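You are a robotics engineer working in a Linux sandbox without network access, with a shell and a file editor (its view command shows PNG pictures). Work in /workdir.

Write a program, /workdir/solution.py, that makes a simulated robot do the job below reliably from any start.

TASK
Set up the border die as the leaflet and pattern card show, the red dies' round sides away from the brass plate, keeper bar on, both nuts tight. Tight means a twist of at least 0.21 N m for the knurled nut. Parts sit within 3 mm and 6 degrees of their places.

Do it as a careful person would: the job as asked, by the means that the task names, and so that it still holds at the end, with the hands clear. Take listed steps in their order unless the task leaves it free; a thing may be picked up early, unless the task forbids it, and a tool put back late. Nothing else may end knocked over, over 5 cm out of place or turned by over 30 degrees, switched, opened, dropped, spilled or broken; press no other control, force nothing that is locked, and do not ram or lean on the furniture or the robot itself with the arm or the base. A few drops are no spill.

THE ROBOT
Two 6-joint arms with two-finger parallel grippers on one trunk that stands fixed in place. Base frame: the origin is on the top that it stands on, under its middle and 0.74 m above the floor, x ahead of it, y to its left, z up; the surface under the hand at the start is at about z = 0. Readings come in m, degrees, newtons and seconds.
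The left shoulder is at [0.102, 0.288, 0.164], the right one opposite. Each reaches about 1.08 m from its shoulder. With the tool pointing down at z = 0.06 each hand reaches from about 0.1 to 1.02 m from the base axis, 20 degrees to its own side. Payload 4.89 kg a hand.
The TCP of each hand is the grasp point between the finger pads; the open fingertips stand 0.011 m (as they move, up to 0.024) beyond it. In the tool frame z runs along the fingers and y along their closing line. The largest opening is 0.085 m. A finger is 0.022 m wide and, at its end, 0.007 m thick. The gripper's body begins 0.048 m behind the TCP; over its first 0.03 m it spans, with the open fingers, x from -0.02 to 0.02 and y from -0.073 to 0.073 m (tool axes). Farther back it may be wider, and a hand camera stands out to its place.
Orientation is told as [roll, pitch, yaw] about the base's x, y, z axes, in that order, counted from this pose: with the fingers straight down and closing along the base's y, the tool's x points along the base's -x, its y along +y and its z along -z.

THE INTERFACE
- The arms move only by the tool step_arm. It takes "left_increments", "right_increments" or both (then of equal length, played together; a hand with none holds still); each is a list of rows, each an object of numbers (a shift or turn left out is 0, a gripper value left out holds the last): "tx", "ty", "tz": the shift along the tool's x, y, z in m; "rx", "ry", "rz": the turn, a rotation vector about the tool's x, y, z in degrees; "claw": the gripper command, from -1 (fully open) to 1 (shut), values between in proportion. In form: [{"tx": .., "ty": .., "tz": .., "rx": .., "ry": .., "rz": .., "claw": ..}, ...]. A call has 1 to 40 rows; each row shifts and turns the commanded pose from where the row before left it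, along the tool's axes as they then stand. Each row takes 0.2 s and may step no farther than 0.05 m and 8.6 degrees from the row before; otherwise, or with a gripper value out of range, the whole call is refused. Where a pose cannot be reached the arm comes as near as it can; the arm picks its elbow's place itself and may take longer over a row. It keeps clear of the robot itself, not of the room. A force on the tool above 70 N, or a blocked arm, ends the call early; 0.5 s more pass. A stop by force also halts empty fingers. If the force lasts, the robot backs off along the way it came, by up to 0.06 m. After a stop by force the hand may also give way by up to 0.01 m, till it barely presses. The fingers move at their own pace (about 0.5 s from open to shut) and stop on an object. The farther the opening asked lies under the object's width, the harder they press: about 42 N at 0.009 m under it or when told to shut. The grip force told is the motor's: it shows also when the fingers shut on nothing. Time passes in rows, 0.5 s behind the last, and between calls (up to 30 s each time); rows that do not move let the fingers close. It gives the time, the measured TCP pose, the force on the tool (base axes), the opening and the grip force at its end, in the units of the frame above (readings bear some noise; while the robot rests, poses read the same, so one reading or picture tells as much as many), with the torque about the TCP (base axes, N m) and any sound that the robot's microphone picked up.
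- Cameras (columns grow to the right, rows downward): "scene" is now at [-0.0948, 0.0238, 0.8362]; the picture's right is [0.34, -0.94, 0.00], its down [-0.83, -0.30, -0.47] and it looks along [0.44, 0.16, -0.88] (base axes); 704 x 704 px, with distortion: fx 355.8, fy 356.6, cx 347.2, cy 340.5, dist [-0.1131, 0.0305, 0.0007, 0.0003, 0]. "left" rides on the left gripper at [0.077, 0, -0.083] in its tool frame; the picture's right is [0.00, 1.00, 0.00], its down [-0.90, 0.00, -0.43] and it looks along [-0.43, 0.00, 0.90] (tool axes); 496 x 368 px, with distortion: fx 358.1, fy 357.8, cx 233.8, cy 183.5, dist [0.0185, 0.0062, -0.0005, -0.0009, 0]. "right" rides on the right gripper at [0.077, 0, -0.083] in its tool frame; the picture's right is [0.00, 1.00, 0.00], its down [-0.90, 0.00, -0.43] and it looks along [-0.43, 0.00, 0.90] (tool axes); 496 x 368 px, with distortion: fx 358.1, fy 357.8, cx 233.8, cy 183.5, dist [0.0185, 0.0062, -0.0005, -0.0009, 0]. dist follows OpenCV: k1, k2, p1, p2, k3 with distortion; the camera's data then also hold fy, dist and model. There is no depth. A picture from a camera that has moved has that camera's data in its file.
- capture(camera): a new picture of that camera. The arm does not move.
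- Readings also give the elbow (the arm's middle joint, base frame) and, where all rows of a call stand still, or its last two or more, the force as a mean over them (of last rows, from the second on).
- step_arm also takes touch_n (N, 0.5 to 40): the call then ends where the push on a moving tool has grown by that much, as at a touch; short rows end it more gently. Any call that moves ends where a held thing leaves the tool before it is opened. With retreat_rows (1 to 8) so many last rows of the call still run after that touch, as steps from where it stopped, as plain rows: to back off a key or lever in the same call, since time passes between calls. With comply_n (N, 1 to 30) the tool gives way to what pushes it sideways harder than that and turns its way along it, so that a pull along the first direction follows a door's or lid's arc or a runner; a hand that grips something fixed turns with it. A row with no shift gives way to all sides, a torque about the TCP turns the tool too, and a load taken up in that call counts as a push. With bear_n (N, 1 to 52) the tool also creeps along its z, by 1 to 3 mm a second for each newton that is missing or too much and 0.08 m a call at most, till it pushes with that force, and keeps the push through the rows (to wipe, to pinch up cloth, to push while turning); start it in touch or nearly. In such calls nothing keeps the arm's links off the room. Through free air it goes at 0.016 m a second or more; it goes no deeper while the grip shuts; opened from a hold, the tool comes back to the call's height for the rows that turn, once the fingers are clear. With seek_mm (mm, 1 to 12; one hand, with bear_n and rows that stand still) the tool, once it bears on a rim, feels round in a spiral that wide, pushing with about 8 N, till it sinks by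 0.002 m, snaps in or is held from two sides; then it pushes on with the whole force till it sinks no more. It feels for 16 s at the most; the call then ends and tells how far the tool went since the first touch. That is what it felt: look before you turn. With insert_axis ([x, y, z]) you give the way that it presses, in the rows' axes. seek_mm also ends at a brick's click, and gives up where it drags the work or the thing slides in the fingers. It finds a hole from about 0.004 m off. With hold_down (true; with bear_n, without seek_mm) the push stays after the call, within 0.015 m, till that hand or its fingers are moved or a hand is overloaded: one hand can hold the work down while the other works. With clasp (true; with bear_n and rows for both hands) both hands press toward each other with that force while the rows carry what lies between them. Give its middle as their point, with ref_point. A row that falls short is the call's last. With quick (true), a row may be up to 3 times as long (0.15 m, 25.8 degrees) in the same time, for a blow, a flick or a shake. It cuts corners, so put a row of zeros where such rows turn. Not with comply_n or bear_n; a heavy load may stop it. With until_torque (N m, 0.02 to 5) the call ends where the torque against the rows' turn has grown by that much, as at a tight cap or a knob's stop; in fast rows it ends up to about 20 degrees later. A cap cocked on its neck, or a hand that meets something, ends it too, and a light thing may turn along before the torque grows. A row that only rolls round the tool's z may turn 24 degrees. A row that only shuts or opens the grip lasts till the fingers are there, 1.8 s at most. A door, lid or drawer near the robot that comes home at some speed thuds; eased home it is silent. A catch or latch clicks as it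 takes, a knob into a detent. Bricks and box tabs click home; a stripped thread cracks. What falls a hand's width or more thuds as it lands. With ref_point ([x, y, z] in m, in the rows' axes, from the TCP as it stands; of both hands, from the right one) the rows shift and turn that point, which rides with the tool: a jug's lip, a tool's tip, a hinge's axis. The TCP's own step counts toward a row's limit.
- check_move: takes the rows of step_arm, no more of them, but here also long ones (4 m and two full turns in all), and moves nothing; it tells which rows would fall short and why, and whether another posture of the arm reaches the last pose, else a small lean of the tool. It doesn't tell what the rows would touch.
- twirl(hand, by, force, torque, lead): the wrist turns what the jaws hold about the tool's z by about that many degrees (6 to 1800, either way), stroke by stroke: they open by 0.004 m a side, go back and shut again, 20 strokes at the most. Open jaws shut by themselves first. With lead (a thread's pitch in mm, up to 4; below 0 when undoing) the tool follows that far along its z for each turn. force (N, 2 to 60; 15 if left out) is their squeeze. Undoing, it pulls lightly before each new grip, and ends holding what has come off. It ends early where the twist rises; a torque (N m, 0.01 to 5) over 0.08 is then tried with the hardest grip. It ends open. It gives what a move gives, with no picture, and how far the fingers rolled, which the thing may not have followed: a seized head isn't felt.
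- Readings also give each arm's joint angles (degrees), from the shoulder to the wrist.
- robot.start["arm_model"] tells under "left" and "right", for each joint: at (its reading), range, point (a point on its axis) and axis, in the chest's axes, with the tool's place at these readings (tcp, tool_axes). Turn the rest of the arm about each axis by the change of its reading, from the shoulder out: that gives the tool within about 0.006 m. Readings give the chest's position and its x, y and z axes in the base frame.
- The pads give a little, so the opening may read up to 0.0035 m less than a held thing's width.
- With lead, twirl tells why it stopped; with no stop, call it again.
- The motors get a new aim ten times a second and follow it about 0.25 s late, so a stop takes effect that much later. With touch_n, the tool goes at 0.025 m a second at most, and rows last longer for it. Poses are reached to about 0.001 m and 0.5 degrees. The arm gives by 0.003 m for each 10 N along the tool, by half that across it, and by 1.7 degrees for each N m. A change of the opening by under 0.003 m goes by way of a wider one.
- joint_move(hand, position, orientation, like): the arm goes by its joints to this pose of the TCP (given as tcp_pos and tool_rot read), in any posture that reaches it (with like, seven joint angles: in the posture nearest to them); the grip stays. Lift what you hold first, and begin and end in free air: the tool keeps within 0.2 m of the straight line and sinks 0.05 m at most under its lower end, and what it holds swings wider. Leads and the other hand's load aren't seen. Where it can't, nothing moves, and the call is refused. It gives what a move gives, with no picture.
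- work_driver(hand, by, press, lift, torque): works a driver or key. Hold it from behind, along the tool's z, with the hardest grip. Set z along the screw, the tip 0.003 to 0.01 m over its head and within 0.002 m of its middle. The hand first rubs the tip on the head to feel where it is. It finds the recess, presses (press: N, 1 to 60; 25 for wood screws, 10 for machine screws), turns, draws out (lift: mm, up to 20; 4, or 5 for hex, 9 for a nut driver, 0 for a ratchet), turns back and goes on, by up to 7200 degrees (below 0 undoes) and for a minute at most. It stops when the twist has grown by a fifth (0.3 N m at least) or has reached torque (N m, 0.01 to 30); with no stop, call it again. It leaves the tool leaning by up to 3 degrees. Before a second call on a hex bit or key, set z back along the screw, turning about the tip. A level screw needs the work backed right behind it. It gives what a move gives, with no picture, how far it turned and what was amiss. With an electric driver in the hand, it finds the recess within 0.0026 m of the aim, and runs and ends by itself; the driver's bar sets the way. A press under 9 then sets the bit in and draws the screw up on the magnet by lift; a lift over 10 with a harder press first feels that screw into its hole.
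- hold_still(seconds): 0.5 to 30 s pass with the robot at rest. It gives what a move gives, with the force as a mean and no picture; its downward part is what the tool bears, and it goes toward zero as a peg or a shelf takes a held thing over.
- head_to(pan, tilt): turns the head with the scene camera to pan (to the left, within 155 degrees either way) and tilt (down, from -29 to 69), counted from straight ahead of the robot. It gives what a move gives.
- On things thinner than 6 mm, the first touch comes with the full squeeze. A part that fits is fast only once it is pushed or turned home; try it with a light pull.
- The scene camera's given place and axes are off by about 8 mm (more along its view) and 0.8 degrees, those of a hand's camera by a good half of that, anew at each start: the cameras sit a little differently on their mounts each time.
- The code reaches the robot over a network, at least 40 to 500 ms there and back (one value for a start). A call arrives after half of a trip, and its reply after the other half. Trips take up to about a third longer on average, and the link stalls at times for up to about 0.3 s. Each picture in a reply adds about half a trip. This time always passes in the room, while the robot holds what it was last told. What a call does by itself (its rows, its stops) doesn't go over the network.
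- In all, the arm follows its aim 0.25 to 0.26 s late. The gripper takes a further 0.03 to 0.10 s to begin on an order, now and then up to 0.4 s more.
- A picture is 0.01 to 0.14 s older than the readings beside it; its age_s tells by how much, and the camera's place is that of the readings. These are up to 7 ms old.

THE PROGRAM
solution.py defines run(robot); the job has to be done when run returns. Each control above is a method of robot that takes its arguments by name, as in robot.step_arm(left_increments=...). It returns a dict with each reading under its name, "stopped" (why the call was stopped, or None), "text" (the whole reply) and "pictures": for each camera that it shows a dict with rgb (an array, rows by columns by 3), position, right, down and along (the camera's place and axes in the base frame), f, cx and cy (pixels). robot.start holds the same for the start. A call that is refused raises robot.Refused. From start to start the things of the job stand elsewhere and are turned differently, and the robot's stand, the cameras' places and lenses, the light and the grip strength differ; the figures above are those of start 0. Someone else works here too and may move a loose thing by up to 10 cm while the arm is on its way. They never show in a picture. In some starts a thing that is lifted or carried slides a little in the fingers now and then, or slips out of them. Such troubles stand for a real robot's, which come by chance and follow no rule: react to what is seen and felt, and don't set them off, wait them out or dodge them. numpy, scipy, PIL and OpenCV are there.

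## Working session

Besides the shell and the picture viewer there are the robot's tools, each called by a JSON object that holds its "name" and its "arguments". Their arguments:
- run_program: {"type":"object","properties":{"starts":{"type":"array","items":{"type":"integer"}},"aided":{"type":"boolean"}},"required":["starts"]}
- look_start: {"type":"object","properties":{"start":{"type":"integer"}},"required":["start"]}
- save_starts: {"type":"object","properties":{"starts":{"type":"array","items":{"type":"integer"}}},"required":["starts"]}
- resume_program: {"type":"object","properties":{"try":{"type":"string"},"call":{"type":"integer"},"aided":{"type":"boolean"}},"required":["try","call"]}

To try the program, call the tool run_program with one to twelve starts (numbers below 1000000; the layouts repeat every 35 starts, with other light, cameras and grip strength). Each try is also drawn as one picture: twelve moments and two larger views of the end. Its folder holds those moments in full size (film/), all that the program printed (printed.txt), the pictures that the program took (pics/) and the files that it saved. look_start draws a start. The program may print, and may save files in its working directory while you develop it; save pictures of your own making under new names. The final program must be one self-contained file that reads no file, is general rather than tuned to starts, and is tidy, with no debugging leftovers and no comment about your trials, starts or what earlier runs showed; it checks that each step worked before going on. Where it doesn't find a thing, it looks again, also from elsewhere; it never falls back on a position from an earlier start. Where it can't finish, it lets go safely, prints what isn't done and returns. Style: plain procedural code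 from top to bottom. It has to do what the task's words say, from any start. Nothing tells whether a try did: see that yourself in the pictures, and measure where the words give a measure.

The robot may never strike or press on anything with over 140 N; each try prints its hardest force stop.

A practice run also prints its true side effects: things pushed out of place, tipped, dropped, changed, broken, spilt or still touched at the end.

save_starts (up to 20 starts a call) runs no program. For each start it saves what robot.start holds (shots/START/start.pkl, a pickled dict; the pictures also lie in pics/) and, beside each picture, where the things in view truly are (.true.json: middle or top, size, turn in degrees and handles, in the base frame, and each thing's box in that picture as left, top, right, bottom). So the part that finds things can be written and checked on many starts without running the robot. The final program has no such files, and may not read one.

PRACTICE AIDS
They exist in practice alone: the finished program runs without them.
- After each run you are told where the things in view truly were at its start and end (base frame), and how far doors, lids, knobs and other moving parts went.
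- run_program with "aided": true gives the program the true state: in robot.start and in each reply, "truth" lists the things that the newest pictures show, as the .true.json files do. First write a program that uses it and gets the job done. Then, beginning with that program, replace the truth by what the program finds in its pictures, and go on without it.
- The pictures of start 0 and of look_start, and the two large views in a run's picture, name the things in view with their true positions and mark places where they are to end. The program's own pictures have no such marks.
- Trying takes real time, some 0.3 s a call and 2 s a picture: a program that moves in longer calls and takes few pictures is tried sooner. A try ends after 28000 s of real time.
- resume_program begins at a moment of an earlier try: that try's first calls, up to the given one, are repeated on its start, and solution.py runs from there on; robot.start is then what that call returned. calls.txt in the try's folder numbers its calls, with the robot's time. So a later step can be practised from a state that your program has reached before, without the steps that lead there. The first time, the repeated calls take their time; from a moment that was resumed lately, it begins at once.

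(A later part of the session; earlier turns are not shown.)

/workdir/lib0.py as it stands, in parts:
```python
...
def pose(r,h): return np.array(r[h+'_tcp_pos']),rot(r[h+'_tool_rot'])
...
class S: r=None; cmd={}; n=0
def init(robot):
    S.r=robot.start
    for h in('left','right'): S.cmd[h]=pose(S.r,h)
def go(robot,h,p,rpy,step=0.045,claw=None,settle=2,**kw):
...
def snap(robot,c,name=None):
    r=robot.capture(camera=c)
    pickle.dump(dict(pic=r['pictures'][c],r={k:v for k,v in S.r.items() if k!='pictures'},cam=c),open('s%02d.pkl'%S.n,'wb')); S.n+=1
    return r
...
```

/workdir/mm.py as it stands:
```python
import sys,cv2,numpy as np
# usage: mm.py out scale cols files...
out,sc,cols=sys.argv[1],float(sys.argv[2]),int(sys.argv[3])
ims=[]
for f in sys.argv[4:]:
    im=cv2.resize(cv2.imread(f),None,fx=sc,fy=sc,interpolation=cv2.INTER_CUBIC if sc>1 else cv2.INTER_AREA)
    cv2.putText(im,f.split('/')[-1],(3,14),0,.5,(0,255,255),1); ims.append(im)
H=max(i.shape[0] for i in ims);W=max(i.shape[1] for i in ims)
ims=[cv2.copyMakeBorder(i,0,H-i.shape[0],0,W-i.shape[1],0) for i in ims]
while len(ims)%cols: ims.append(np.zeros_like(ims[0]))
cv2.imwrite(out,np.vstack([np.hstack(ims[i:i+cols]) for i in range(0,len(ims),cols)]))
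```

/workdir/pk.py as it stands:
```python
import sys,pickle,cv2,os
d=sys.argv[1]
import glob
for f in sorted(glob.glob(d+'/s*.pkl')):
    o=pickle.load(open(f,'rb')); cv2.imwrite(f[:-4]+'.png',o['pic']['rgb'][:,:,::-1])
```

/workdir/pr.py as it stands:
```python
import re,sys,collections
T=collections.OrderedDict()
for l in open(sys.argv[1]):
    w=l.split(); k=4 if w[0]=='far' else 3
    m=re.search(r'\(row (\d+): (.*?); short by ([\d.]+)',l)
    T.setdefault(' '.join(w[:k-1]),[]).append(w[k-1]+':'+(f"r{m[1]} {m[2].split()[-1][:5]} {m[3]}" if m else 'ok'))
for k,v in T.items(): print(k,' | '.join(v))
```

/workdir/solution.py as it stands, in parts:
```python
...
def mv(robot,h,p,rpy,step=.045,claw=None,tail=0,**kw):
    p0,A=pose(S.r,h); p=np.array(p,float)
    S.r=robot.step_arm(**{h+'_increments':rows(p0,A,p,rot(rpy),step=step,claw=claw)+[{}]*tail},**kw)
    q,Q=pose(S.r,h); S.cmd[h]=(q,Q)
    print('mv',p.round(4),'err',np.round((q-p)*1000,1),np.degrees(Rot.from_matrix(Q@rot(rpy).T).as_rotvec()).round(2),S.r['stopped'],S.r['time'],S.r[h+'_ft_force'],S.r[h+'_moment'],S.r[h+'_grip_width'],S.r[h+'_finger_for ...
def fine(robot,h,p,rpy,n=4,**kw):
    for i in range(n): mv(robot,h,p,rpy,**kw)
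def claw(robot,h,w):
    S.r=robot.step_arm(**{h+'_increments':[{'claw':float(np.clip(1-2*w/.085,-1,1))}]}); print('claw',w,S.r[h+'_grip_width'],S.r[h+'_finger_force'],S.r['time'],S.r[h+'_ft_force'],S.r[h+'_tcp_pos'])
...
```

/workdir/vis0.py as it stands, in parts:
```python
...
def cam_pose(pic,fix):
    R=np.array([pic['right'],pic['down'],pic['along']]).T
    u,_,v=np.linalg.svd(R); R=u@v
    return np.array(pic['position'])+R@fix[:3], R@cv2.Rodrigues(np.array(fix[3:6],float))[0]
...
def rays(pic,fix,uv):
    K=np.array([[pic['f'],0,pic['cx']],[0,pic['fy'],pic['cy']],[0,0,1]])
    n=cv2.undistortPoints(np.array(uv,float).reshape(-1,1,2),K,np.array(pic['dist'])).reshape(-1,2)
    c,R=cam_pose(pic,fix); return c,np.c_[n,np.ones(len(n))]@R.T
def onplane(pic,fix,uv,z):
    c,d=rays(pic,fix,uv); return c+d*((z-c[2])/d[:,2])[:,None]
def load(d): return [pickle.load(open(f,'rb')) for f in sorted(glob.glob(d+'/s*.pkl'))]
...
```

{"name": "run_program", "arguments": {"starts": [1]}}

```text
start 1: the program ran to its end; ended at 41 s after 81 calls; force stops 0; side effects: none; picture: runs/007_start1/film.png
truly, at the start (base frame, m): red scale die middle [0.396, 0.064, 0.025], turned -57.0 degrees; yellow dot die middle [0.473, -0.252, 0.025], turned -148.0 degrees; red scale die middle [0.169, -0.047, 0.025], turned -114.0 degrees; blue ring die middle [0.206, 0.073, 0.025], turned -8.0 degrees; green star die middle [0.068, 0.07, 0.025], turned -56.0 degrees; blue ring die middle [0.347, -0.274, 0.025], turned -144.0 degrees; red scale die middle [0.15, -0.246, 0.025], turned 163.0 degrees; yellow dot die middle [0.11, 0.127, 0.025], turned 28.0 degrees; red scale die middle [0.279, -0.425, 0.025], turned 151.0 degrees; keeper bar middle [0.461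, -0.05, 0.005], turned -84.0 degrees; knurled nut middle [0.409, 0.197, 0.007], turned 113.0 degrees; knurled nut middle [0.228, -0.172, 0.007], turned -139.0 degrees; die leaflet middle [0.634, 0.05, 0.133], turned -88.0 degrees; pattern card middle [0.48, -0.475, 0.05], turned -100.0 degrees; white line die middle [0.32, -0.32, 0.025], turned -96.0 degrees
truly, at the end (base frame, m): red scale die middle [0.325, 0.054, 0.035], turned -90.0 degrees; yellow dot die middle [0.473, -0.252, 0.025], turned -148.0 degrees; red scale die middle [0.169, -0.047, 0.025], turned -114.0 degrees; blue ring die middle [0.206, 0.073, 0.025], turned -8.0 degrees; green star die middle [0.068, 0.07, 0.025], turned -56.0 degrees; blue ring die middle [0.347, -0.274, 0.025], turned -144.0 degrees; red scale die middle [0.15, -0.246, 0.025], turned 163.0 degrees; yellow dot die middle [0.11, 0.127, 0.025], turned 28.0 degrees; red scale die middle [0.279, -0.425, 0.025], turned 151.0 degrees; keeper bar middle [0.461, -0.05, 0.005], turned -84.0 degrees; knurled nut middle [0.409, 0.197, 0.007], turned 113.0 degrees; knurled nut middle [0.228, -0.172, 0.007], turned -139.0 degrees; white line die middle [0.255, 0.32, 0.025], turned 7.0 degrees; die leaflet middle [0.634, 0.05, 0.133], turned -88.0 degrees; white line die middle [0.32, -0.32, 0.025], turned -96.0 degrees
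01] 0.0262 0.0
claw 0 0.0142 21.7 29.4 [-0.1, -0.9, 0.0] [0.3967, 0.0642, 0.0514]
mv [0.397  0.0641 0.13  ] err [-0.1  1.2 -0.6] [ 0.08  0.06 -0.2 ] None 30.5 [0.3, -0.1, -0.8] [-0.03, 0.01, -0.01] 0.0142 22.0
mv [0.3255 0.0543 0.13  ] err [ 0.9 -0.7  0.5] [-0.1  0.5  0.1] None 32.1 [-0.2, -1.1, -1.3] [0.02, -0.01, -0.03] 0.0142 22.1
mv [0.3255 0.0543 0.085 ] err [ 0.1  1.5 -0.9] [-0.2 -0.2  0.1] None 33.2 [0.5, 0.9, -0.9] [0.03, 0.05, 0.05] 0.0142 21.9
mv [0.3255 0.0543 0.085 ] err [-0.5 -0.8 -0.2] [ 0.2 -0.2 -0.4] None 34.0 [-0.3, -0.7, -1.9] [-0.02, -0.03, 0.01] 0.0142 21.6
mv [0.3255 0.0543 0.085 ] err [-0.3  0.1  0.7] [ 0.1 -0.2  0.2] None 34.8 [-0.4, -0.2, -0.7] [0.03, 0.01, 0.0] 0.0142 21.8
mv [0.3255 0.0543 0.085 ] err [-0.2  0.2  0.4] [-0.2  0.5  0.2] None 35.5 [0.3, -0.2, -0.2] [0.01, 0.01, 0.04] 0.0142 22.2
mv [0.3255 0.0543 0.079 ] err [ 0.8 -0.8 -0.6] [ 0.1 -0.2 -0.3] None 36.8 [-0.5, -0.1, -0.6] [0.01, 0.05, 0.02] 0.0142 22.1
mv [0.3255 0.0543 0.076 ] err [0.1 0.4 0.9] [ 0.1 -0.1  0.3] None 38.0 [-0.1, -1.5, 3.3] [-0.06, 0.04, 0.01] 0.0142 21.4
mv [0.3255 0.0543 0.073 ] err [0.  0.3 3.8] [ 0.  -0.1  0.1] stopped in row 2 (right hand): the force on the tool changed by as much as was asked; the commanded pose now lies on the row's line, as far along as the tool got 39.0 [-0.4, -0.7, -0.3] [0.02, 0.01, -0.02] 0.0142 22.0
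time: 39.0
left_tcp_pos: [0.4214, 0.421, 0.2998]
left_tool_rot: [-0.1, 0.1, -0.1]
left_ft_force: [0.3, -0.7, 0.1]
left_moment: [0.01, -0.01, 0.0]
left_grip_width: 0.0852
left_finger_force: 0.0
left_joint angles: [-22.0, -21.5, 0.0, 114.0, 92.4, 90.0, -22.1]
left_elbow: [-0.0823, 0.3553, 0.5573]
right_tcp_pos: [0.3255, 0.0546, 0.0768]
right_tool_rot: [-0.1, 0.0, 90.1]
right_ft_force: [-0.4, -0.7, -0.3]
right_moment: [0.02, 0.01, -0.02]
right_grip_width: 0.0142
right_finger_force: 22.0
right_joint angles: [46.5, 17.2, 0.0, 112.6, 129.9, 90.0, -43.6]
right_elbow: [0.1412, -0.3252, 0.5729]
right joints allow a turn about the tool's z of: [210.0, -130.0]
chest position: [0.0, -0.0001, 0.1642]
chest axes: [[1.0, 0.0, 0.0], [0.0, 1.0, 0.0], [0.0, 0.0, 1.0]]
head pan, tilt: [-15.0, 65.7]
stopped in row 2 (right hand): the force on the tool changed by as much as was asked; the commanded pose now lies on the row's line, as far along as the tool got
claw 0.026 0.0263 0.0 40.0 [-0.2, 0.3, -0.1] [0.3255, 0.0545, 0.0767]
mv [0.3255 0.0543 0.13  ] err [-1.5 -1.   0.7] [ 0.  -0.1  0.1] None 41.2 [-0.4, 0.1, -0.6] [-0.02, -0.01, 0.0] 0.0263 0.2
```

```bash
cd /workdir; P=runs/007_start1; python3 pk.py $P; python3 pr.py $P/probe.txt; grep -E '^(mv|claw)' $P/printed.txt | head -13 | cut -c1-130;  python3 mm.py v/a.png 1 3 $P/s0[0-9].png $P/s10.png
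```

```text
own0.025 15 0:r3 body 0.125 | 22:r3 body 0.133 | 45:r3 body 0.151 | 70:r3 body 0.178 | -22:r3 body 0.141 | -45:r3 body 0.156 | -70:r3 body 0.166
own0.025 30 0:r3 body 0.074 | 22:r3 body 0.074 | 45:r3 body 0.098 | 70:r3 body 0.145 | -22:r3 body 0.096 | -45:r3 body 0.125 | -70:r3 body 0.153
own0.025 45 0:r3 body 0.047 | 22:r3 body 0.057 | 45:r3 body 0.077 | 70:r3 body 0.101 | -22:r3 body 0.068 | -45:r3 body 0.092 | -70:r3 body 0.132
own0.05 15 0:r3 body 0.109 | 22:r3 body 0.109 | 45:r3 body 0.129 | 70:r3 body 0.158 | -22:r3 body 0.139 | -45:r3 body 0.156 | -70:r3 body 0.164
own0.05 30 0:r3 body 0.075 | 22:r3 body 0.072 | 45:r3 body 0.087 | 70:r3 body 0.125 | -22:r3 body 0.097 | -45:r3 body 0.127 | -70:r3 body 0.153
own0.05 45 0:r3 body 0.054 | 22:r3 body 0.064 | 45:r3 body 0.087 | 70:r3 body 0.103 | -22:r3 body 0.076 | -45:r3 body 0.096 | -70:r3 body 0.132
claw 0.085 0.0851 0.0 14.7 [0.2, -0.1, -0.7] [0.3004, -0.1203, 0.1988]
claw 0.044 0.0445 0.1 15.9 [0.1, -0.5, -0.3] [0.3004, -0.1203, 0.1988]
claw 0.026 0.0262 0.1 17.0 [-0.6, 0.1, 0.2] [0.3004, -0.1203, 0.1988]
mv [0.397  0.0641 0.1   ] err [-0.3  0.6  2. ] [-0.39 -0.14 -0.2 ] None 22.6 [-0.6, 0.5, 1.1] [0.01, 0.0, 0.03] 0.0262 0.1
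mv [0.397  0.0641 0.1   ] err [ 0.1  0.  -0.7] [0.39 0.14 0.2 ] None 23.3 [0.0, -1.0, 0.2] [0.04, 0.04, 0.01] 0.0262 0.1
mv [0.397  0.0641 0.1   ] err [-0.8 -0.6  0.4] [-0.25 -0.17  0.2 ] None 24.1 [0.7, -0.9, -0.4] [-0.03, -0.01, 0.0] 0.0262 0.0
mv [0.397  0.0641 0.1   ] err [0.5 0.2 0.2] [-0.08  0.31 -0.2 ] None 24.9 [0.4, 0.2, 0.3] [0.0, 0.0, 0.02] 0.0262 0.1
mv [0.397  0.0641 0.051 ] err [ 0.1 -0.6 -1.5] [ 0.17 -0.25 -0.2 ] None 26.1 [-0.2, -0.7, -0.3] [0.03, 0.0, 0.02] 0.0262 0.0
mv [0.397  0.0641 0.051 ] err [-0.3  1.   0.5] [ 0.17 -0.25  0.3 ] None 26.9 [-0.6, 0.0, 0.4] [-0.02, -0.01, 0.0] 0.0262 0.0
mv [0.397  0.0641 0.051 ] err [ 0.4 -0.3  0.4] [-0.22  0.33 -0.2 ] None 27.6 [-0.3, 0.1, -0.4] [-0.02, -0.03, -0.02] 0.0262 0.1
mv [0.397  0.0641 0.051 ] err [-0.2  0.2  0.6] [0.33 0.22 0.3 ] None 28.4 [0.1, -0.1, 0.5] [-0.01, -0.04, -0.01] 0.0262 0.0
claw 0 0.0142 21.7 29.4 [-0.1, -0.9, 0.0] [0.3967, 0.0642, 0.0514]
mv [0.397  0.0641 0.13  ] err [-0.1  1.2 -0.6] [ 0.08  0.06 -0.2 ] None 30.5 [0.3, -0.1, -0.8] [-0.03, 0.01, -0.01] 0.0142 22.0
```

View /workdir/v/a.png

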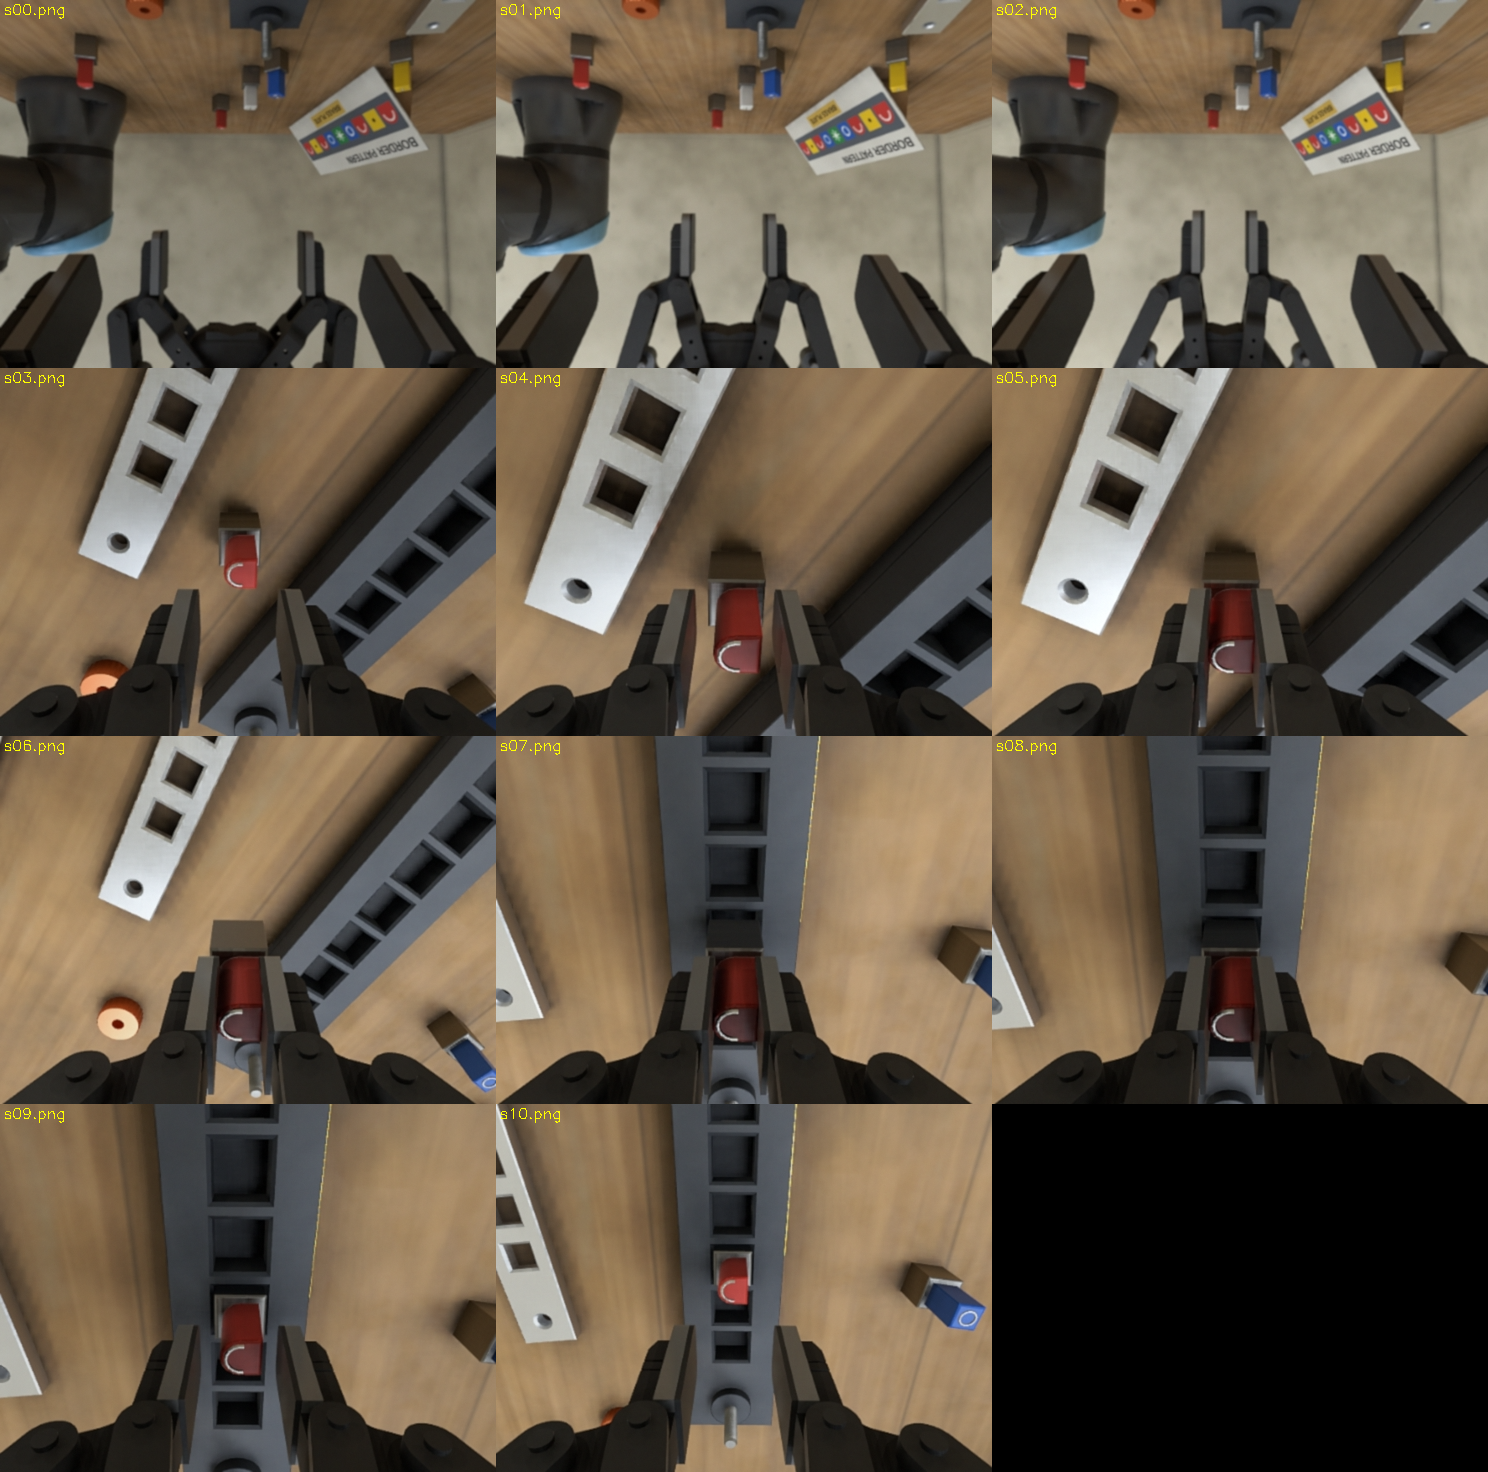

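```bash
cd /workdir; cat > g5.py <<'E'
from vis0 import *
from lib0 import pose
np.set_printoptions(precision=2,suppress=True,linewidth=200)
for d in('runs/005_start1','runs/007_start1'):
  for v in load(d)[:11]:
    p,R=pose(v['r'],v['cam']); c,C=cam_pose(v['pic'],np.zeros(6))
    print(v['cam'],(c-p)@R*1e3,Rot.from_matrix(R.T@C).as_euler('xyz',degrees=True))
V=load('runs/007_start1')
z=np.zeros(6)
for i,pts in((0,[(167,231),(153,231),(141,265),(140,290),(108,318),(108,365),(298,232),(313,232),(324,265),(357,318)]),(1,[(199,213),(186,213),(176,224),(174,270),(143,290),(122,365),(267,213),(280,214),(291,270),(322,290)]),(2,[(212,210),(200,210),(191,222),(189,272),(157,287),(124,365),(253,210),(266,211),(277,272),(309,287)])):
    p,R=pose(V[i]['r'],'right'); c,d=rays(V[i]['pic'],z,pts); c=(c-p)@R; d=d@R
    print(c, ((c+d*((-0.008-c[0])/d[:,0])[:,None])[:,1:]*1e3).round(0).tolist())
E
python3 g5.py
```

```text
right [ 75.82   0.46 -82.42] [-25.56   0.02  90.08]
right [ 76.52   0.54 -82.03] [-25.53  -0.07  90.08]
right [ 76.94   0.58 -82.07] [-25.51   0.01  90.1 ]
right [ 77.46   0.66 -82.34] [-25.51   0.04  90.06]
right [ 76.49   0.53 -82.13] [-25.54  -0.    90.11]
right [ 76.41  -0.5  -82.17] [-25.48  -0.06  90.12]
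right [ 77.07  -0.65 -82.2 ] [-25.42   0.03  90.12]
right [ 76.15  -0.67 -82.23] [-25.44   0.    90.04]
right [ 76.05   0.46 -82.2 ] [-25.45  -0.03  90.07]
right [ 76.75   0.1  -82.04] [-25.43  -0.    90.02]
right [ 75.77   0.44 -82.2 ] [-25.54  -0.    90.06]
left [ 77.16  -1.15 -82.63] [-25.56  -0.03  90.02]
left [ 77.11  -1.05 -82.55] [-25.56  -0.02  90.02]
left [ 77.11  -1.05 -82.55] [-25.56  -0.02  90.02]
right [ 76.4   -0.58 -82.14] [-25.42  -0.    90.13]
right [ 76.79  -0.64 -82.04] [-25.42   0.06  90.11]
right [ 76.77  -0.74 -82.2 ] [-25.43   0.04  90.11]
right [ 76.51  -0.81 -82.23] [-25.47   0.07  90.1 ]
right [ 76.69  -0.71 -82.54] [-25.42  -0.05  90.08]
right [ 76.5   -0.51 -82.5 ] [-25.47   0.04  90.1 ]
right [ 76.4   -0.51 -82.5 ] [-25.47   0.04  90.1 ]
right [ 76.5   -0.71 -82.  ] [-25.51   0.02  90.11]
[-0.23  0.    0.02] [[42.0, 11.0], [51.0, 11.0], [58.0, -10.0], [58.0, -25.0], [77.0, -41.0], [76.0, -69.0], [-38.0, 10.0], [-47.0, 10.0], [-54.0, -10.0], [-73.0, -41.0]]
[-0.23  0.    0.02] [[23.0, 22.0], [31.0, 22.0], [37.0, 15.0], [38.0, -13.0], [56.0, -25.0], [68.0, -69.0], [-19.0, 22.0], [-27.0, 21.0], [-34.0, -13.0], [-52.0, -25.0]]
[-0.23  0.    0.02] [[15.0, 24.0], [22.0, 24.0], [28.0, 16.0], [28.0, -14.0], [48.0, -23.0], [66.0, -69.0], [-11.0, 24.0], [-19.0, 23.0], [-25.0, -14.0], [-45.0, -23.0]]
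```

```bash
cd /workdir; sed -n '/^BASE/,/^def run/p' solution.py | head -n -1 > lib1.py; cat lib0.py lib1.py > solution.py; cat >> solution.py <<'E'
def still(robot,h,n=3,**kw):
    S.r=robot.step_arm(**{h+'_increments':[{}]*n},**kw); S.cmd[h]=pose(S.r,h)
    print('still',kw,S.r[h+'_tcp_pos'],S.r[h+'_tool_rot'],S.r['time'],S.r[h+'_ft_force'],S.r['stopped'],'|',S.r['text'].split('head pan')[1][22:])
def tw(robot,h,**kw):
    S.r=robot.twirl(hand=h,**kw); S.cmd[h]=pose(S.r,h)
    print('twirl',kw,S.r[h+'_tcp_pos'],S.r[h+'_tool_rot'],S.r['time'],S.r[h+'_ft_force'],S.r[h+'_moment'],S.r[h+'_grip_width'],S.r['stopped'],'|',S.r['text'].split('head pan')[1][22:],list(S.r)[-6:])
def run(robot):
    init(robot); h='right'
    go(robot,'left',[0.42,0.42,0.38],[0,0,0]); go(robot,'right',[0.35,-0.1,0.3],[0,0,60])
    d=[0.3964,0.0636]; y=33.8+90
    go(robot,h,d+[.10],[0,0,y],claw=.4)
    fine(robot,h,d+[.051],[0,0,y],step=.02,n=2)
    claw(robot,h,0)
    mv(robot,h,d+[.13],[0,0,y])
    t=np.array([0.325,0.054])
    mv(robot,h,[*t,.13],[0,0,90])
    for off in((.001,0),(0,.001),(.001,.001)):
        fine(robot,h,[*(t+off),.082],[0,0,90],n=2)
        mv(robot,h,[*(t+off),.057],[0,0,90],touch_n=15,step=.003)
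        mv(robot,h,[*(t+off),.085],[0,0,90])
    for off in((.001,0),(-.001,.001),(0.002,.002)):
        fine(robot,h,[*(t+off),.080],[0,0,90],n=2)
        still(robot,h,bear_n=10,seek_mm=4)
        mv(robot,h,[*S.r[h+'_tcp_pos'][:2],.085],[0,0,90])
    snap(robot,h)
    fine(robot,h,[*t,.080],[0,0,90],n=2); still(robot,h,bear_n=10,seek_mm=4)
    claw(robot,h,.026)
    mv(robot,h,[*t,.13],[0,0,90],claw=-.1)
    k=[0.4614,-0.0503]; y=95.7
    mv(robot,h,k+[.12],[0,0,y]); fine(robot,h,k+[.06],[0,0,y],n=2); snap(robot,h)
    fine(robot,h,k+[.025],[0,0,y],n=2,step=.015); claw(robot,h,0); snap(robot,h)
    mv(robot,h,k+[.125],[0,0,y],tail=2); snap(robot,h)
    c=[0.325,0.0]
    mv(robot,h,c+[.125],[0,0,90]); fine(robot,h,c+[.097],[0,0,90],n=2); snap(robot,h)
    mv(robot,h,c+[.053],[0,0,90],touch_n=8,step=.003); snap(robot,h)
    still(robot,h,bear_n=10,seek_mm=3); snap(robot,h)
    claw(robot,h,.046)
    mv(robot,h,c+[.14],[0,0,90]); snap(robot,h)
    n=[0.4087,0.1965]
    mv(robot,h,n+[.12],[0,0,90]); fine(robot,h,n+[.06],[0,0,90],n=2); snap(robot,h)
    fine(robot,h,n+[.026],[0,0,90],n=2,step=.015); claw(robot,h,0); snap(robot,h)
    mv(robot,h,n+[.125],[0,0,90])
    s=[0.325,0.152]
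    mv(robot,h,s+[.125],[0,0,90]); fine(robot,h,s+[.098],[0,0,90],n=2); snap(robot,h)
    mv(robot,h,s+[.07],[0,0,90],touch_n=5,step=.003); snap(robot,h)
    still(robot,h,bear_n=8,seek_mm=3); snap(robot,h)
    tw(robot,h,by=360,lead=1.25,torque=0.3); snap(robot,h)
    tw(robot,h,by=720,lead=1.25,torque=0.3); snap(robot,h)
E
```

```text
(no output)
```

{"name": "run_program", "arguments": {"starts": [1]}}

```text
start 1: the program ran to its end; ended at 188 s after 80 calls; force stops 0; side effects: none; picture: runs/008_start1/film.png
truly, at the start (base frame, m): red scale die middle [0.396, 0.064, 0.025], turned -57.0 degrees; yellow dot die middle [0.473, -0.252, 0.025], turned -148.0 degrees; red scale die middle [0.169, -0.047, 0.025], turned -114.0 degrees; blue ring die middle [0.206, 0.073, 0.025], turned -8.0 degrees; green star die middle [0.068, 0.07, 0.025], turned -56.0 degrees; blue ring die middle [0.347, -0.274, 0.025], turned -144.0 degrees; red scale die middle [0.15, -0.246, 0.025], turned 163.0 degrees; yellow dot die middle [0.11, 0.127, 0.025], turned 28.0 degrees; red scale die middle [0.279, -0.425, 0.025], turned 151.0 degrees; keeper bar middle [0.461, -0.05, 0.005], turned -84.0 degrees; knurled nut middle [0.409, 0.197, 0.007], turned 113.0 degrees; knurled nut middle [0.228, -0.172, 0.007], turned -139.0 degrees; die leaflet middle [0.634, 0.05, 0.133], turned -88.0 degrees; pattern card middle [0.48, -0.475, 0.05], turned -100.0 degrees; white line die middle [0.32, -0.32, 0.025], turned -96.0 degrees
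truly, at the end (base frame, m): red scale die middle [0.325, 0.054, 0.035], turned -90.0 degrees; yellow dot die middle [0.473, -0.252, 0.025], turned -148.0 degrees; red scale die middle [0.169, -0.047, 0.025], turned -114.0 degrees; blue ring die middle [0.206, 0.073, 0.025], turned -8.0 degrees; green star die middle [0.068, 0.07, 0.025], turned -56.0 degrees; blue ring die middle [0.347, -0.274, 0.025], turned -144.0 degrees; red scale die middle [0.15, -0.246, 0.025], turned 163.0 degrees; yellow dot die middle [0.11, 0.127, 0.025], turned 28.0 degrees; keeper bar middle [0.324, 0.0, 0.039], turned -90.0 degrees; knurled nut middle [0.325, 0.152, 0.054], turned 113.0 degrees; knurled nut middle [0.228, -0.172, 0.007], turned -139.0 degrees; white line die middle [0.255, 0.32, 0.025], turned 7.0 degrees; die leaflet middle [0.634, 0.05, 0.133], turned -88.0 degrees
 0.046 0.0467 0.0 102.1 [0.5, 0.7, 0.4] [0.3242, -0.001, 0.0585]
mv [0.325 0.    0.14 ] err [0.5 0.5 0.9] [ 0.3 -0.1 -0. ] None 103.1 [0.8, 0.1, -0.9] [0.05, 0.03, -0.03] 0.0467 0.0
mv [0.4087 0.1965 0.12  ] err [-0.2  0.  -1.4] [-0.7  0.2 -0. ] None 104.7 [-0.3, 0.1, -0.4] [-0.04, 0.02, -0.01] 0.0467 0.0
mv [0.4087 0.1965 0.06  ] err [ 0.7 -0.5  1.3] [0.2 0.1 0. ] None 105.7 [0.3, -0.3, -0.2] [0.02, 0.0, 0.0] 0.0463 0.2
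mv [0.4087 0.1965 0.06  ] err [-0.2 -0.4 -0.9] [ 0.2 -0.   0. ] None 106.5 [-0.3, 0.1, -0.4] [0.01, 0.01, 0.03] 0.0463 0.0
mv [0.4087 0.1965 0.026 ] err [-0.1 -0.2  0. ] [ 0.2 -0.   0. ] None 107.7 [-0.4, 0.5, -0.9] [0.0, -0.01, 0.03] 0.0463 0.1
mv [0.4087 0.1965 0.026 ] err [0.  0.5 0.3] [-0.4 -0.3  0. ] None 108.5 [0.1, -0.9, 0.5] [0.0, 0.01, -0.01] 0.0469 0.1
claw 0 0.0276 21.3 109.6 [0.1, 0.1, 0.1] [0.4086, 0.1971, 0.0263]
mv [0.4087 0.1965 0.125 ] err [-0.6 -0.8  0.2] [0.1 0.2 0. ] None 110.9 [0.8, 0.0, -2.8] [0.01, 0.05, 0.0] 0.0276 21.6
mv [0.325 0.152 0.125] err [ 1.9 -0.1 -3. ] [0.1 0.2 0. ] None 112.0 [-0.3, 0.3, -0.7] [-0.01, 0.01, 0.01] 0.0276 22.0
mv [0.325 0.152 0.098] err [-0.4  0.2  0.4] [-0.1 -0.3  0. ] None 112.8 [0.2, 1.0, -0.7] [0.0, 0.01, 0.02] 0.0276 21.4
mv [0.325 0.152 0.098] err [-0.6  0.4  0.4] [0.1 0.2 0. ] None 113.5 [0.4, -0.3, -1.0] [0.02, 0.02, 0.05] 0.0276 21.5
mv [0.325 0.152 0.07 ] err [ 0.1  0.8 16.5] [0.1 0.2 0. ] stopped in row 6 (right hand): the force on the tool changed by as much as was asked; the commanded pose now lies on the row's line, as far along as the tool got 115.4 [-0.5, 0.4, -0.4] [-0.04, -0.02, 0.01] 0.0276 21.9
still {'bear_n': 8, 'seek_mm': 3} [0.325, 0.1521, 0.0773] [0.0, -0.8, 90.1] 121.6 [0.6, 0.0, 0.6] stopped in row 3 (right hand): it sank and bears again, or is held from two sides; the commanded pose is now the measured one | stopped in row 3 (right hand): it sank and bears again, or is held from two sides; the commanded pose is now the measured one
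twirl {'by': 360, 'lead': 1.25, 'torque': 0.3} [0.3248, 0.152, 0.0759] [0.2, 0.4, -90.0] 139.9 [0.3, -0.1, 0.2] [0.02, -0.02, 0.0] 0.0423 None | fingers rolled: 360.0
strokes: 3 ['chest position', 'chest axes', 'head pan, tilt', 'fingers rolled', 'strokes', 'pictures']
twirl {'by': 720, 'lead': 1.25, 'torque': 0.3} [0.3249, 0.1521, 0.0729] [0.3, -0.2, -90.0] 187.6 [0.3, 0.3, -0.2] [0.0, 0.02, 0.0] 0.0423 None | fingers rolled: 720.0
strokes: 5 ['chest position', 'chest axes', 'head pan, tilt', 'fingers rolled', 'strokes', 'pictures']
```

```bash
cd /workdir; P=runs/008_start1; python3 pk.py $P; grep -E '^(mv|claw|still)' $P/printed.txt | sed 's/stopped in row//; s/(right hand)//; s/the force on the tool changed.*got/TOUCH/; s/; the commanded.*//' | awk 'NR>5 && NR<52' | grep -v ' 0.08[025]* *\] err' | cut -c1-170;  python3 mm.py v/a.png 0.75 4 $P/s0[1-9].png $P/s1*.png
```

```text
mv [0.326 0.054 0.057] err [-0.4 -0.1  4.4] [ 0.   0.4 -0.1] None 17.0 [-5.7, -4.7, 7.0] [-0.12, 0.12, -0.01] 0.0139 21.8
mv [0.325 0.055 0.057] err [ 0.5 -0.8  4.4] [-0.2  0.3 -0.1]  9 : TOUCH 21.7 [-0.9, -3.2, 1.1] [-0.11, -0.02, 0.07] 0.0139 21.9
mv [0.326 0.055 0.057] err [ 0.   0.4 19.6] [-0.2  0.  -0.1]  5 : TOUCH 25.7 [0.5, -0.6, -1.1] [-0.03, 0.0, 0.04] 0.0139 21.4
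still {'bear_n': 10, 'seek_mm': 4} [0.325, 0.0549, 0.0594] [-0.2, 0.4, 89.8] 39.0 [-0.1, 0.9, -0.8]  3 : it sank and bears again, or is held from two sides
still {'bear_n': 10, 'seek_mm': 4} [0.3257, 0.0536, 0.0583] [1.0, -0.2, 90.2] 60.6 [-1.2, -2.2, 7.9] None | 
still {'bear_n': 10, 'seek_mm': 4} [0.3256, 0.0532, 0.0583] [0.1, -0.5, 90.1] 69.5 [-0.4, 0.2, 0.2]  3 : it sank and bears again, or is held from two sides
still {'bear_n': 10, 'seek_mm': 4} [0.3257, 0.0527, 0.0586] [0.5, -0.9, 89.9] 79.5 [-0.4, 1.4, 0.0]  3 : it sank and bears again, or is held from two sides
claw 0.026 0.0262 0.0 80.5 [-0.3, 0.4, 0.2] [0.3257, 0.0527, 0.0585]
mv [0.325 0.054 0.13 ] err [0.8 0.  1.2] [ 0.1 -0.  -0.2] None 81.5 [0.8, -0.4, -0.2] [-0.04, 0.01, 0.01] 0.0474 0.0
mv [ 0.4614 -0.0503  0.12  ] err [0.8 0.6 0.1] [-0.02  0.2  -0.  ] None 83.0 [0.8, 1.3, 0.5] [-0.03, 0.0, 0.03] 0.0474 0.1
mv [ 0.4614 -0.0503  0.06  ] err [-0.4 -1.6 -0.9] [-0.38 -0.24  0.  ] None 84.0 [-0.8, -0.8, -0.3] [0.0, -0.02, -0.01] 0.0474 0.1
mv [ 0.4614 -0.0503  0.06  ] err [0.2 1.1 0.3] [0.29 0.13 0.  ] None 84.7 [0.2, 0.5, -0.5] [0.0, -0.02, 0.0] 0.0474 0.0
mv [ 0.4614 -0.0503  0.025 ] err [-0.3  0.2 -1.2] [ 0.13 -0.29 -0.  ] None 85.9 [0.4, -0.7, 0.9] [0.0, 0.04, 0.02] 0.0474 0.1
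mv [ 0.4614 -0.0503  0.025 ] err [-0.5  0.1 -0.3] [-0.23  0.28 -0.  ] None 86.7 [0.4, 0.6, -1.0] [-0.03, 0.01, -0.05] 0.0474 0.0
claw 0 0.0344 21.6 88.2 [-0.9, -0.8, 1.9] [0.4609, -0.0503, 0.0248]
mv [ 0.4614 -0.0503  0.125 ] err [ 1.3 -2.4  3.4] [-0.1  -0.01 -0.  ] None 89.8 [-0.7, 0.2, -1.6] [0.0, 0.0, 0.02] 0.0344 22.0
mv [0.325 0.    0.125] err [-0.2  1.  -1.6] [0.1 0.  0.1] None 91.3 [-0.2, -0.8, -1.9] [-0.03, 0.03, -0.02] 0.0344 21.8
mv [0.325 0.    0.097] err [-0.6  0.7 -1. ] [0.2 0.  0.2] None 92.0 [0.3, -0.4, -2.7] [-0.01, 0.02, -0.01] 0.0344 21.5
mv [0.325 0.    0.097] err [-0.4 -0.8 -0.4] [-0.4 -0.3 -0.2] None 92.9 [0.0, 0.7, -2.9] [0.0, -0.02, 0.06] 0.0344 22.0
mv [0.325 0.    0.053] err [-0.1  0.9  6.5] [-0.  -0.1 -0.1]  15 : TOUCH 96.6 [2.6, -1.9, -1.5] [0.01, -0.04, 0.0] 0.0344 21.6
still {'bear_n': 10, 'seek_mm': 3} [0.3242, -0.001, 0.0585] [-0.5, -0.8, 90.0] 101.1 [1.0, 0.0, -1.9]  3 : it sank and bears again, or is held from two sides
claw 0.046 0.0467 0.0 102.1 [0.5, 0.7, 0.4] [0.3242, -0.001, 0.0585]
mv [0.325 0.    0.14 ] err [0.5 0.5 0.9] [ 0.3 -0.1 -0. ] None 103.1 [0.8, 0.1, -0.9] [0.05, 0.03, -0.03] 0.0467 0.0
mv [0.4087 0.1965 0.12  ] err [-0.2  0.  -1.4] [-0.7  0.2 -0. ] None 104.7 [-0.3, 0.1, -0.4] [-0.04, 0.02, -0.01] 0.0467 0.0
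mv [0.4087 0.1965 0.06  ] err [ 0.7 -0.5  1.3] [0.2 0.1 0. ] None 105.7 [0.3, -0.3, -0.2] [0.02, 0.0, 0.0] 0.0463 0.2
mv [0.4087 0.1965 0.06  ] err [-0.2 -0.4 -0.9] [ 0.2 -0.   0. ] None 106.5 [-0.3, 0.1, -0.4] [0.01, 0.01, 0.03] 0.0463 0.0
```

View /workdir/v/a.png

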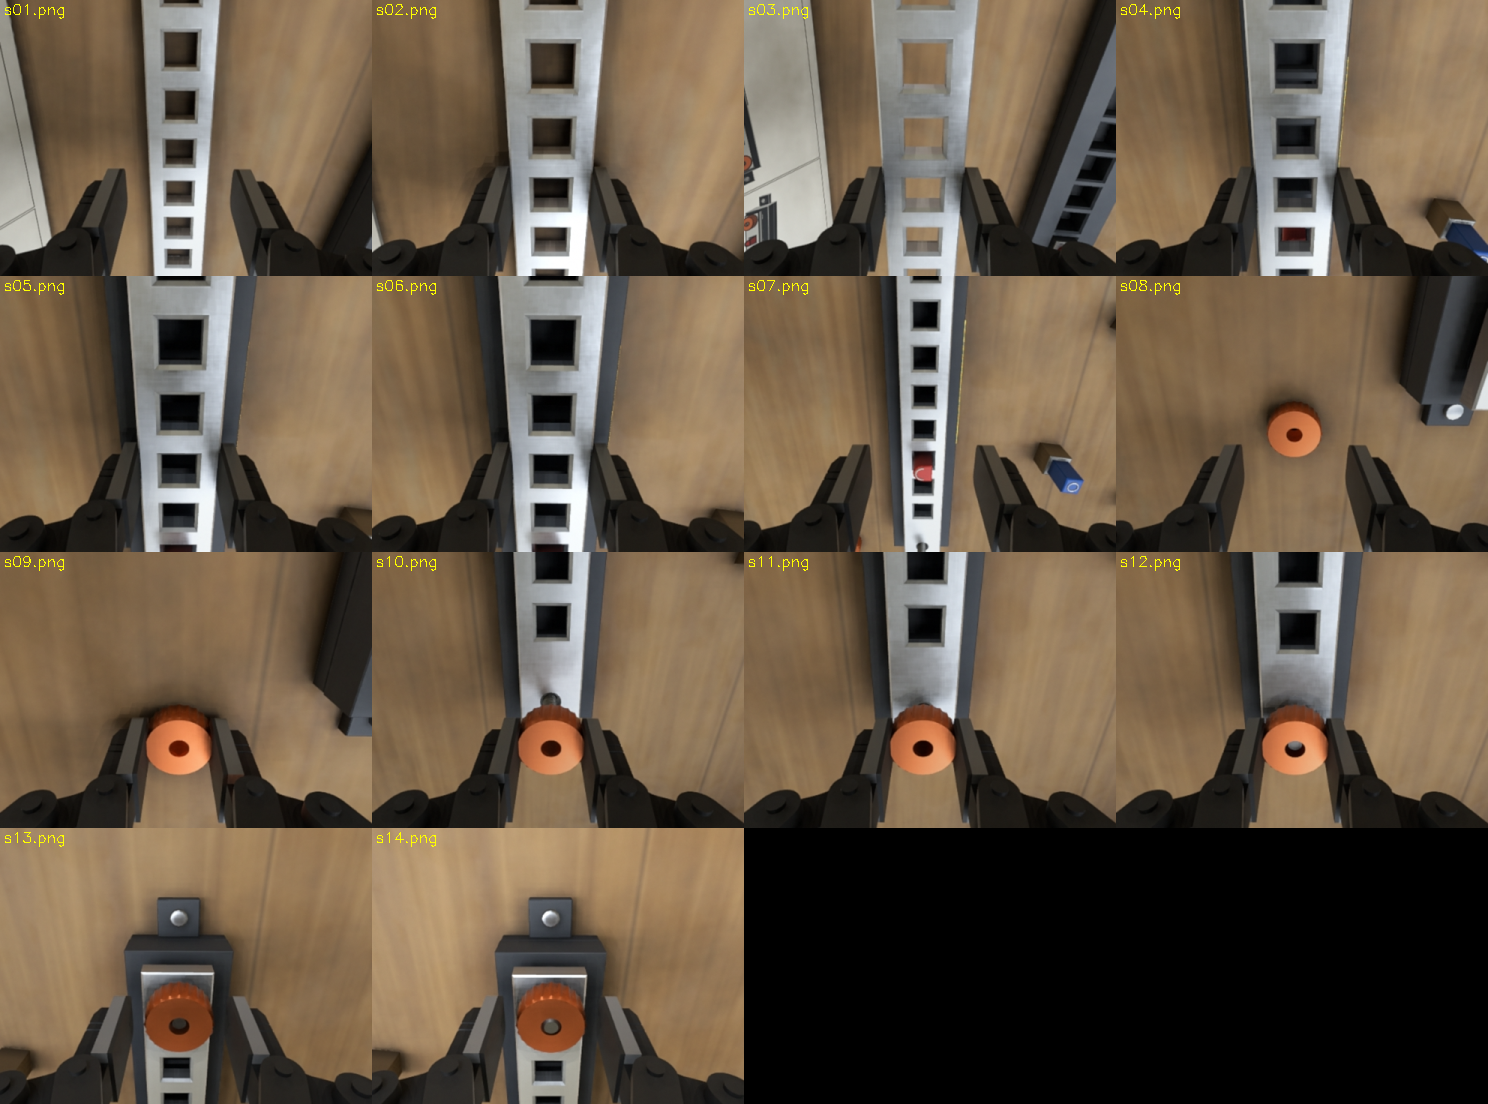

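```bash
cd /workdir; cat > col.py <<'E'
from vis0 import *
import json
z=np.zeros(6); tiles={}
plot=np.full((900,900,3),255,np.uint8)
for s in list(range(38))+[70,71]:
    d=pickle.load(open(f'shots/{s}/start.pkl','rb')); T=json.load(open(f'shots/{s}/pics/000_scene.true.json'))['things']
    p=d['pictures']['scene']; rgb=p['rgb'].astype(np.float32)+4
    a=np.log(rgb[...,0]/rgb[...,1]); b=np.log(rgb[...,2]/rgb[...,1]); m=(a-b>.42)&(a-b<1)
    aw,bw=np.median(a[m]),np.median(b[m]); lw=np.median(rgb[m],axis=0)
    wood=cv2.morphologyEx((np.hypot(a-aw,b-bw)<.13).astype(np.uint8),cv2.MORPH_OPEN,np.ones((5,5)))
    n,l,st,_=cv2.connectedComponentsWithStats(wood); k=1+st[1:,4].argmax(); v,u=np.nonzero(l==k); P=onplane(p,z,np.c_[u,v][::7],0)
    if s%3==0 or s in(25,2,26,17): print(s,round(aw,2),round(bw,2),lw,'table x',np.percentile(P[:,0],[.05,99.95]).round(2),'y',np.percentile(P[:,1],[.05,99.95]).round(2))
    for t in T:
        if 'box' in t and t['size'][0]<.05:
            x0,y0,x1,y1=t['box']; cx,cy=(x0+x1)//2,(y0+y1)//2
            tiles.setdefault(t['name'],[]).append(p['rgb'][cy-14:cy+14,cx-14:cx+14,::-1])
            for aa,bb,c in zip((a-aw)[y0:y1,x0:x1].ravel(),(b-bw)[y0:y1,x0:x1].ravel(),p['rgb'][y0:y1,x0:x1].reshape(-1,3)):
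                cv2.circle(plot,(int(450+aa*300),int(450-bb*300)),1,c[::-1].tolist(),-1)
for k in np.arange(-1.5,1.6,.5):
    cv2.line(plot,(int(450+k*300),0),(int(450+k*300),900),(200,200,200)); cv2.line(plot,(0,int(450+k*300)),(900,int(450+k*300)),(200,200,200))
rows=[np.hstack((v*3)[:20]) for v in tiles.values()]+[np.hstack((tiles['knurled nut']*2)[i:i+20]) for i in(20,40,55)]
cv2.imwrite('v/a.png',cv2.resize(np.vstack(rows),None,fx=2.6,fy=2.6,interpolation=cv2.INTER_CUBIC)); cv2.imwrite('v/b.png',plot)
E
python3 col.py
```

```text
0 0.18 -0.27 [96. 80. 60.] table x [-0.12  0.75] y [-0.56  0.88]
2 0.22 -0.33 [156. 125.  90.] table x [-0.07  0.79] y [-0.64  0.77]
3 0.26 -0.39 [173. 133.  90.] table x [-0.07  0.82] y [-0.76  0.76]
6 0.28 -0.33 [123.  92.  66.] table x [-0.07  0.78] y [-0.62  0.79]
9 0.13 -0.31 [106.  92.  68.] table x [-0.06  0.77] y [-0.77  0.6 ]
12 0.22 -0.33 [119.  96.  69.] table x [-0.07  0.77] y [-0.67  0.71]
15 0.23 -0.28 [137. 108.  81.] table x [-0.07  0.79] y [-0.7   0.71]
17 0.25 -0.37 [119.  93.  64.] table x [-0.08  0.76] y [-0.69  0.71]
18 0.21 -0.32 [150. 121.  88.] table x [-0.06  0.81] y [-0.77  0.63]
21 0.23 -0.32 [136. 108.  78.] table x [-0.08  0.76] y [-0.89  0.5 ]
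24 0.2 -0.27 [98. 80. 62.] table x [-0.06  0.79] y [-0.6   0.87]
25 0.24 -0.35 [120.  94.  66.] table x [-0.06  0.79] y [-0.6   0.81]
26 0.26 -0.36 [175. 134.  93.] table x [-0.08  0.79] y [-0.59  0.85]
27 0.3 -0.32 [130.  96.  70.] table x [-0.17  0.69] y [-0.64  0.75]
30 0.22 -0.3 [142. 113.  84.] table x [-0.07  0.78] y [-0.89  0.53]
33 0.23 -0.33 [141. 111.  80.] table x [-0.08  0.77] y [-0.89  0.58]
36 0.19 -0.29 [132. 108.  81.] table x [-0.06  0.8 ] y [-0.71  0.71]
```

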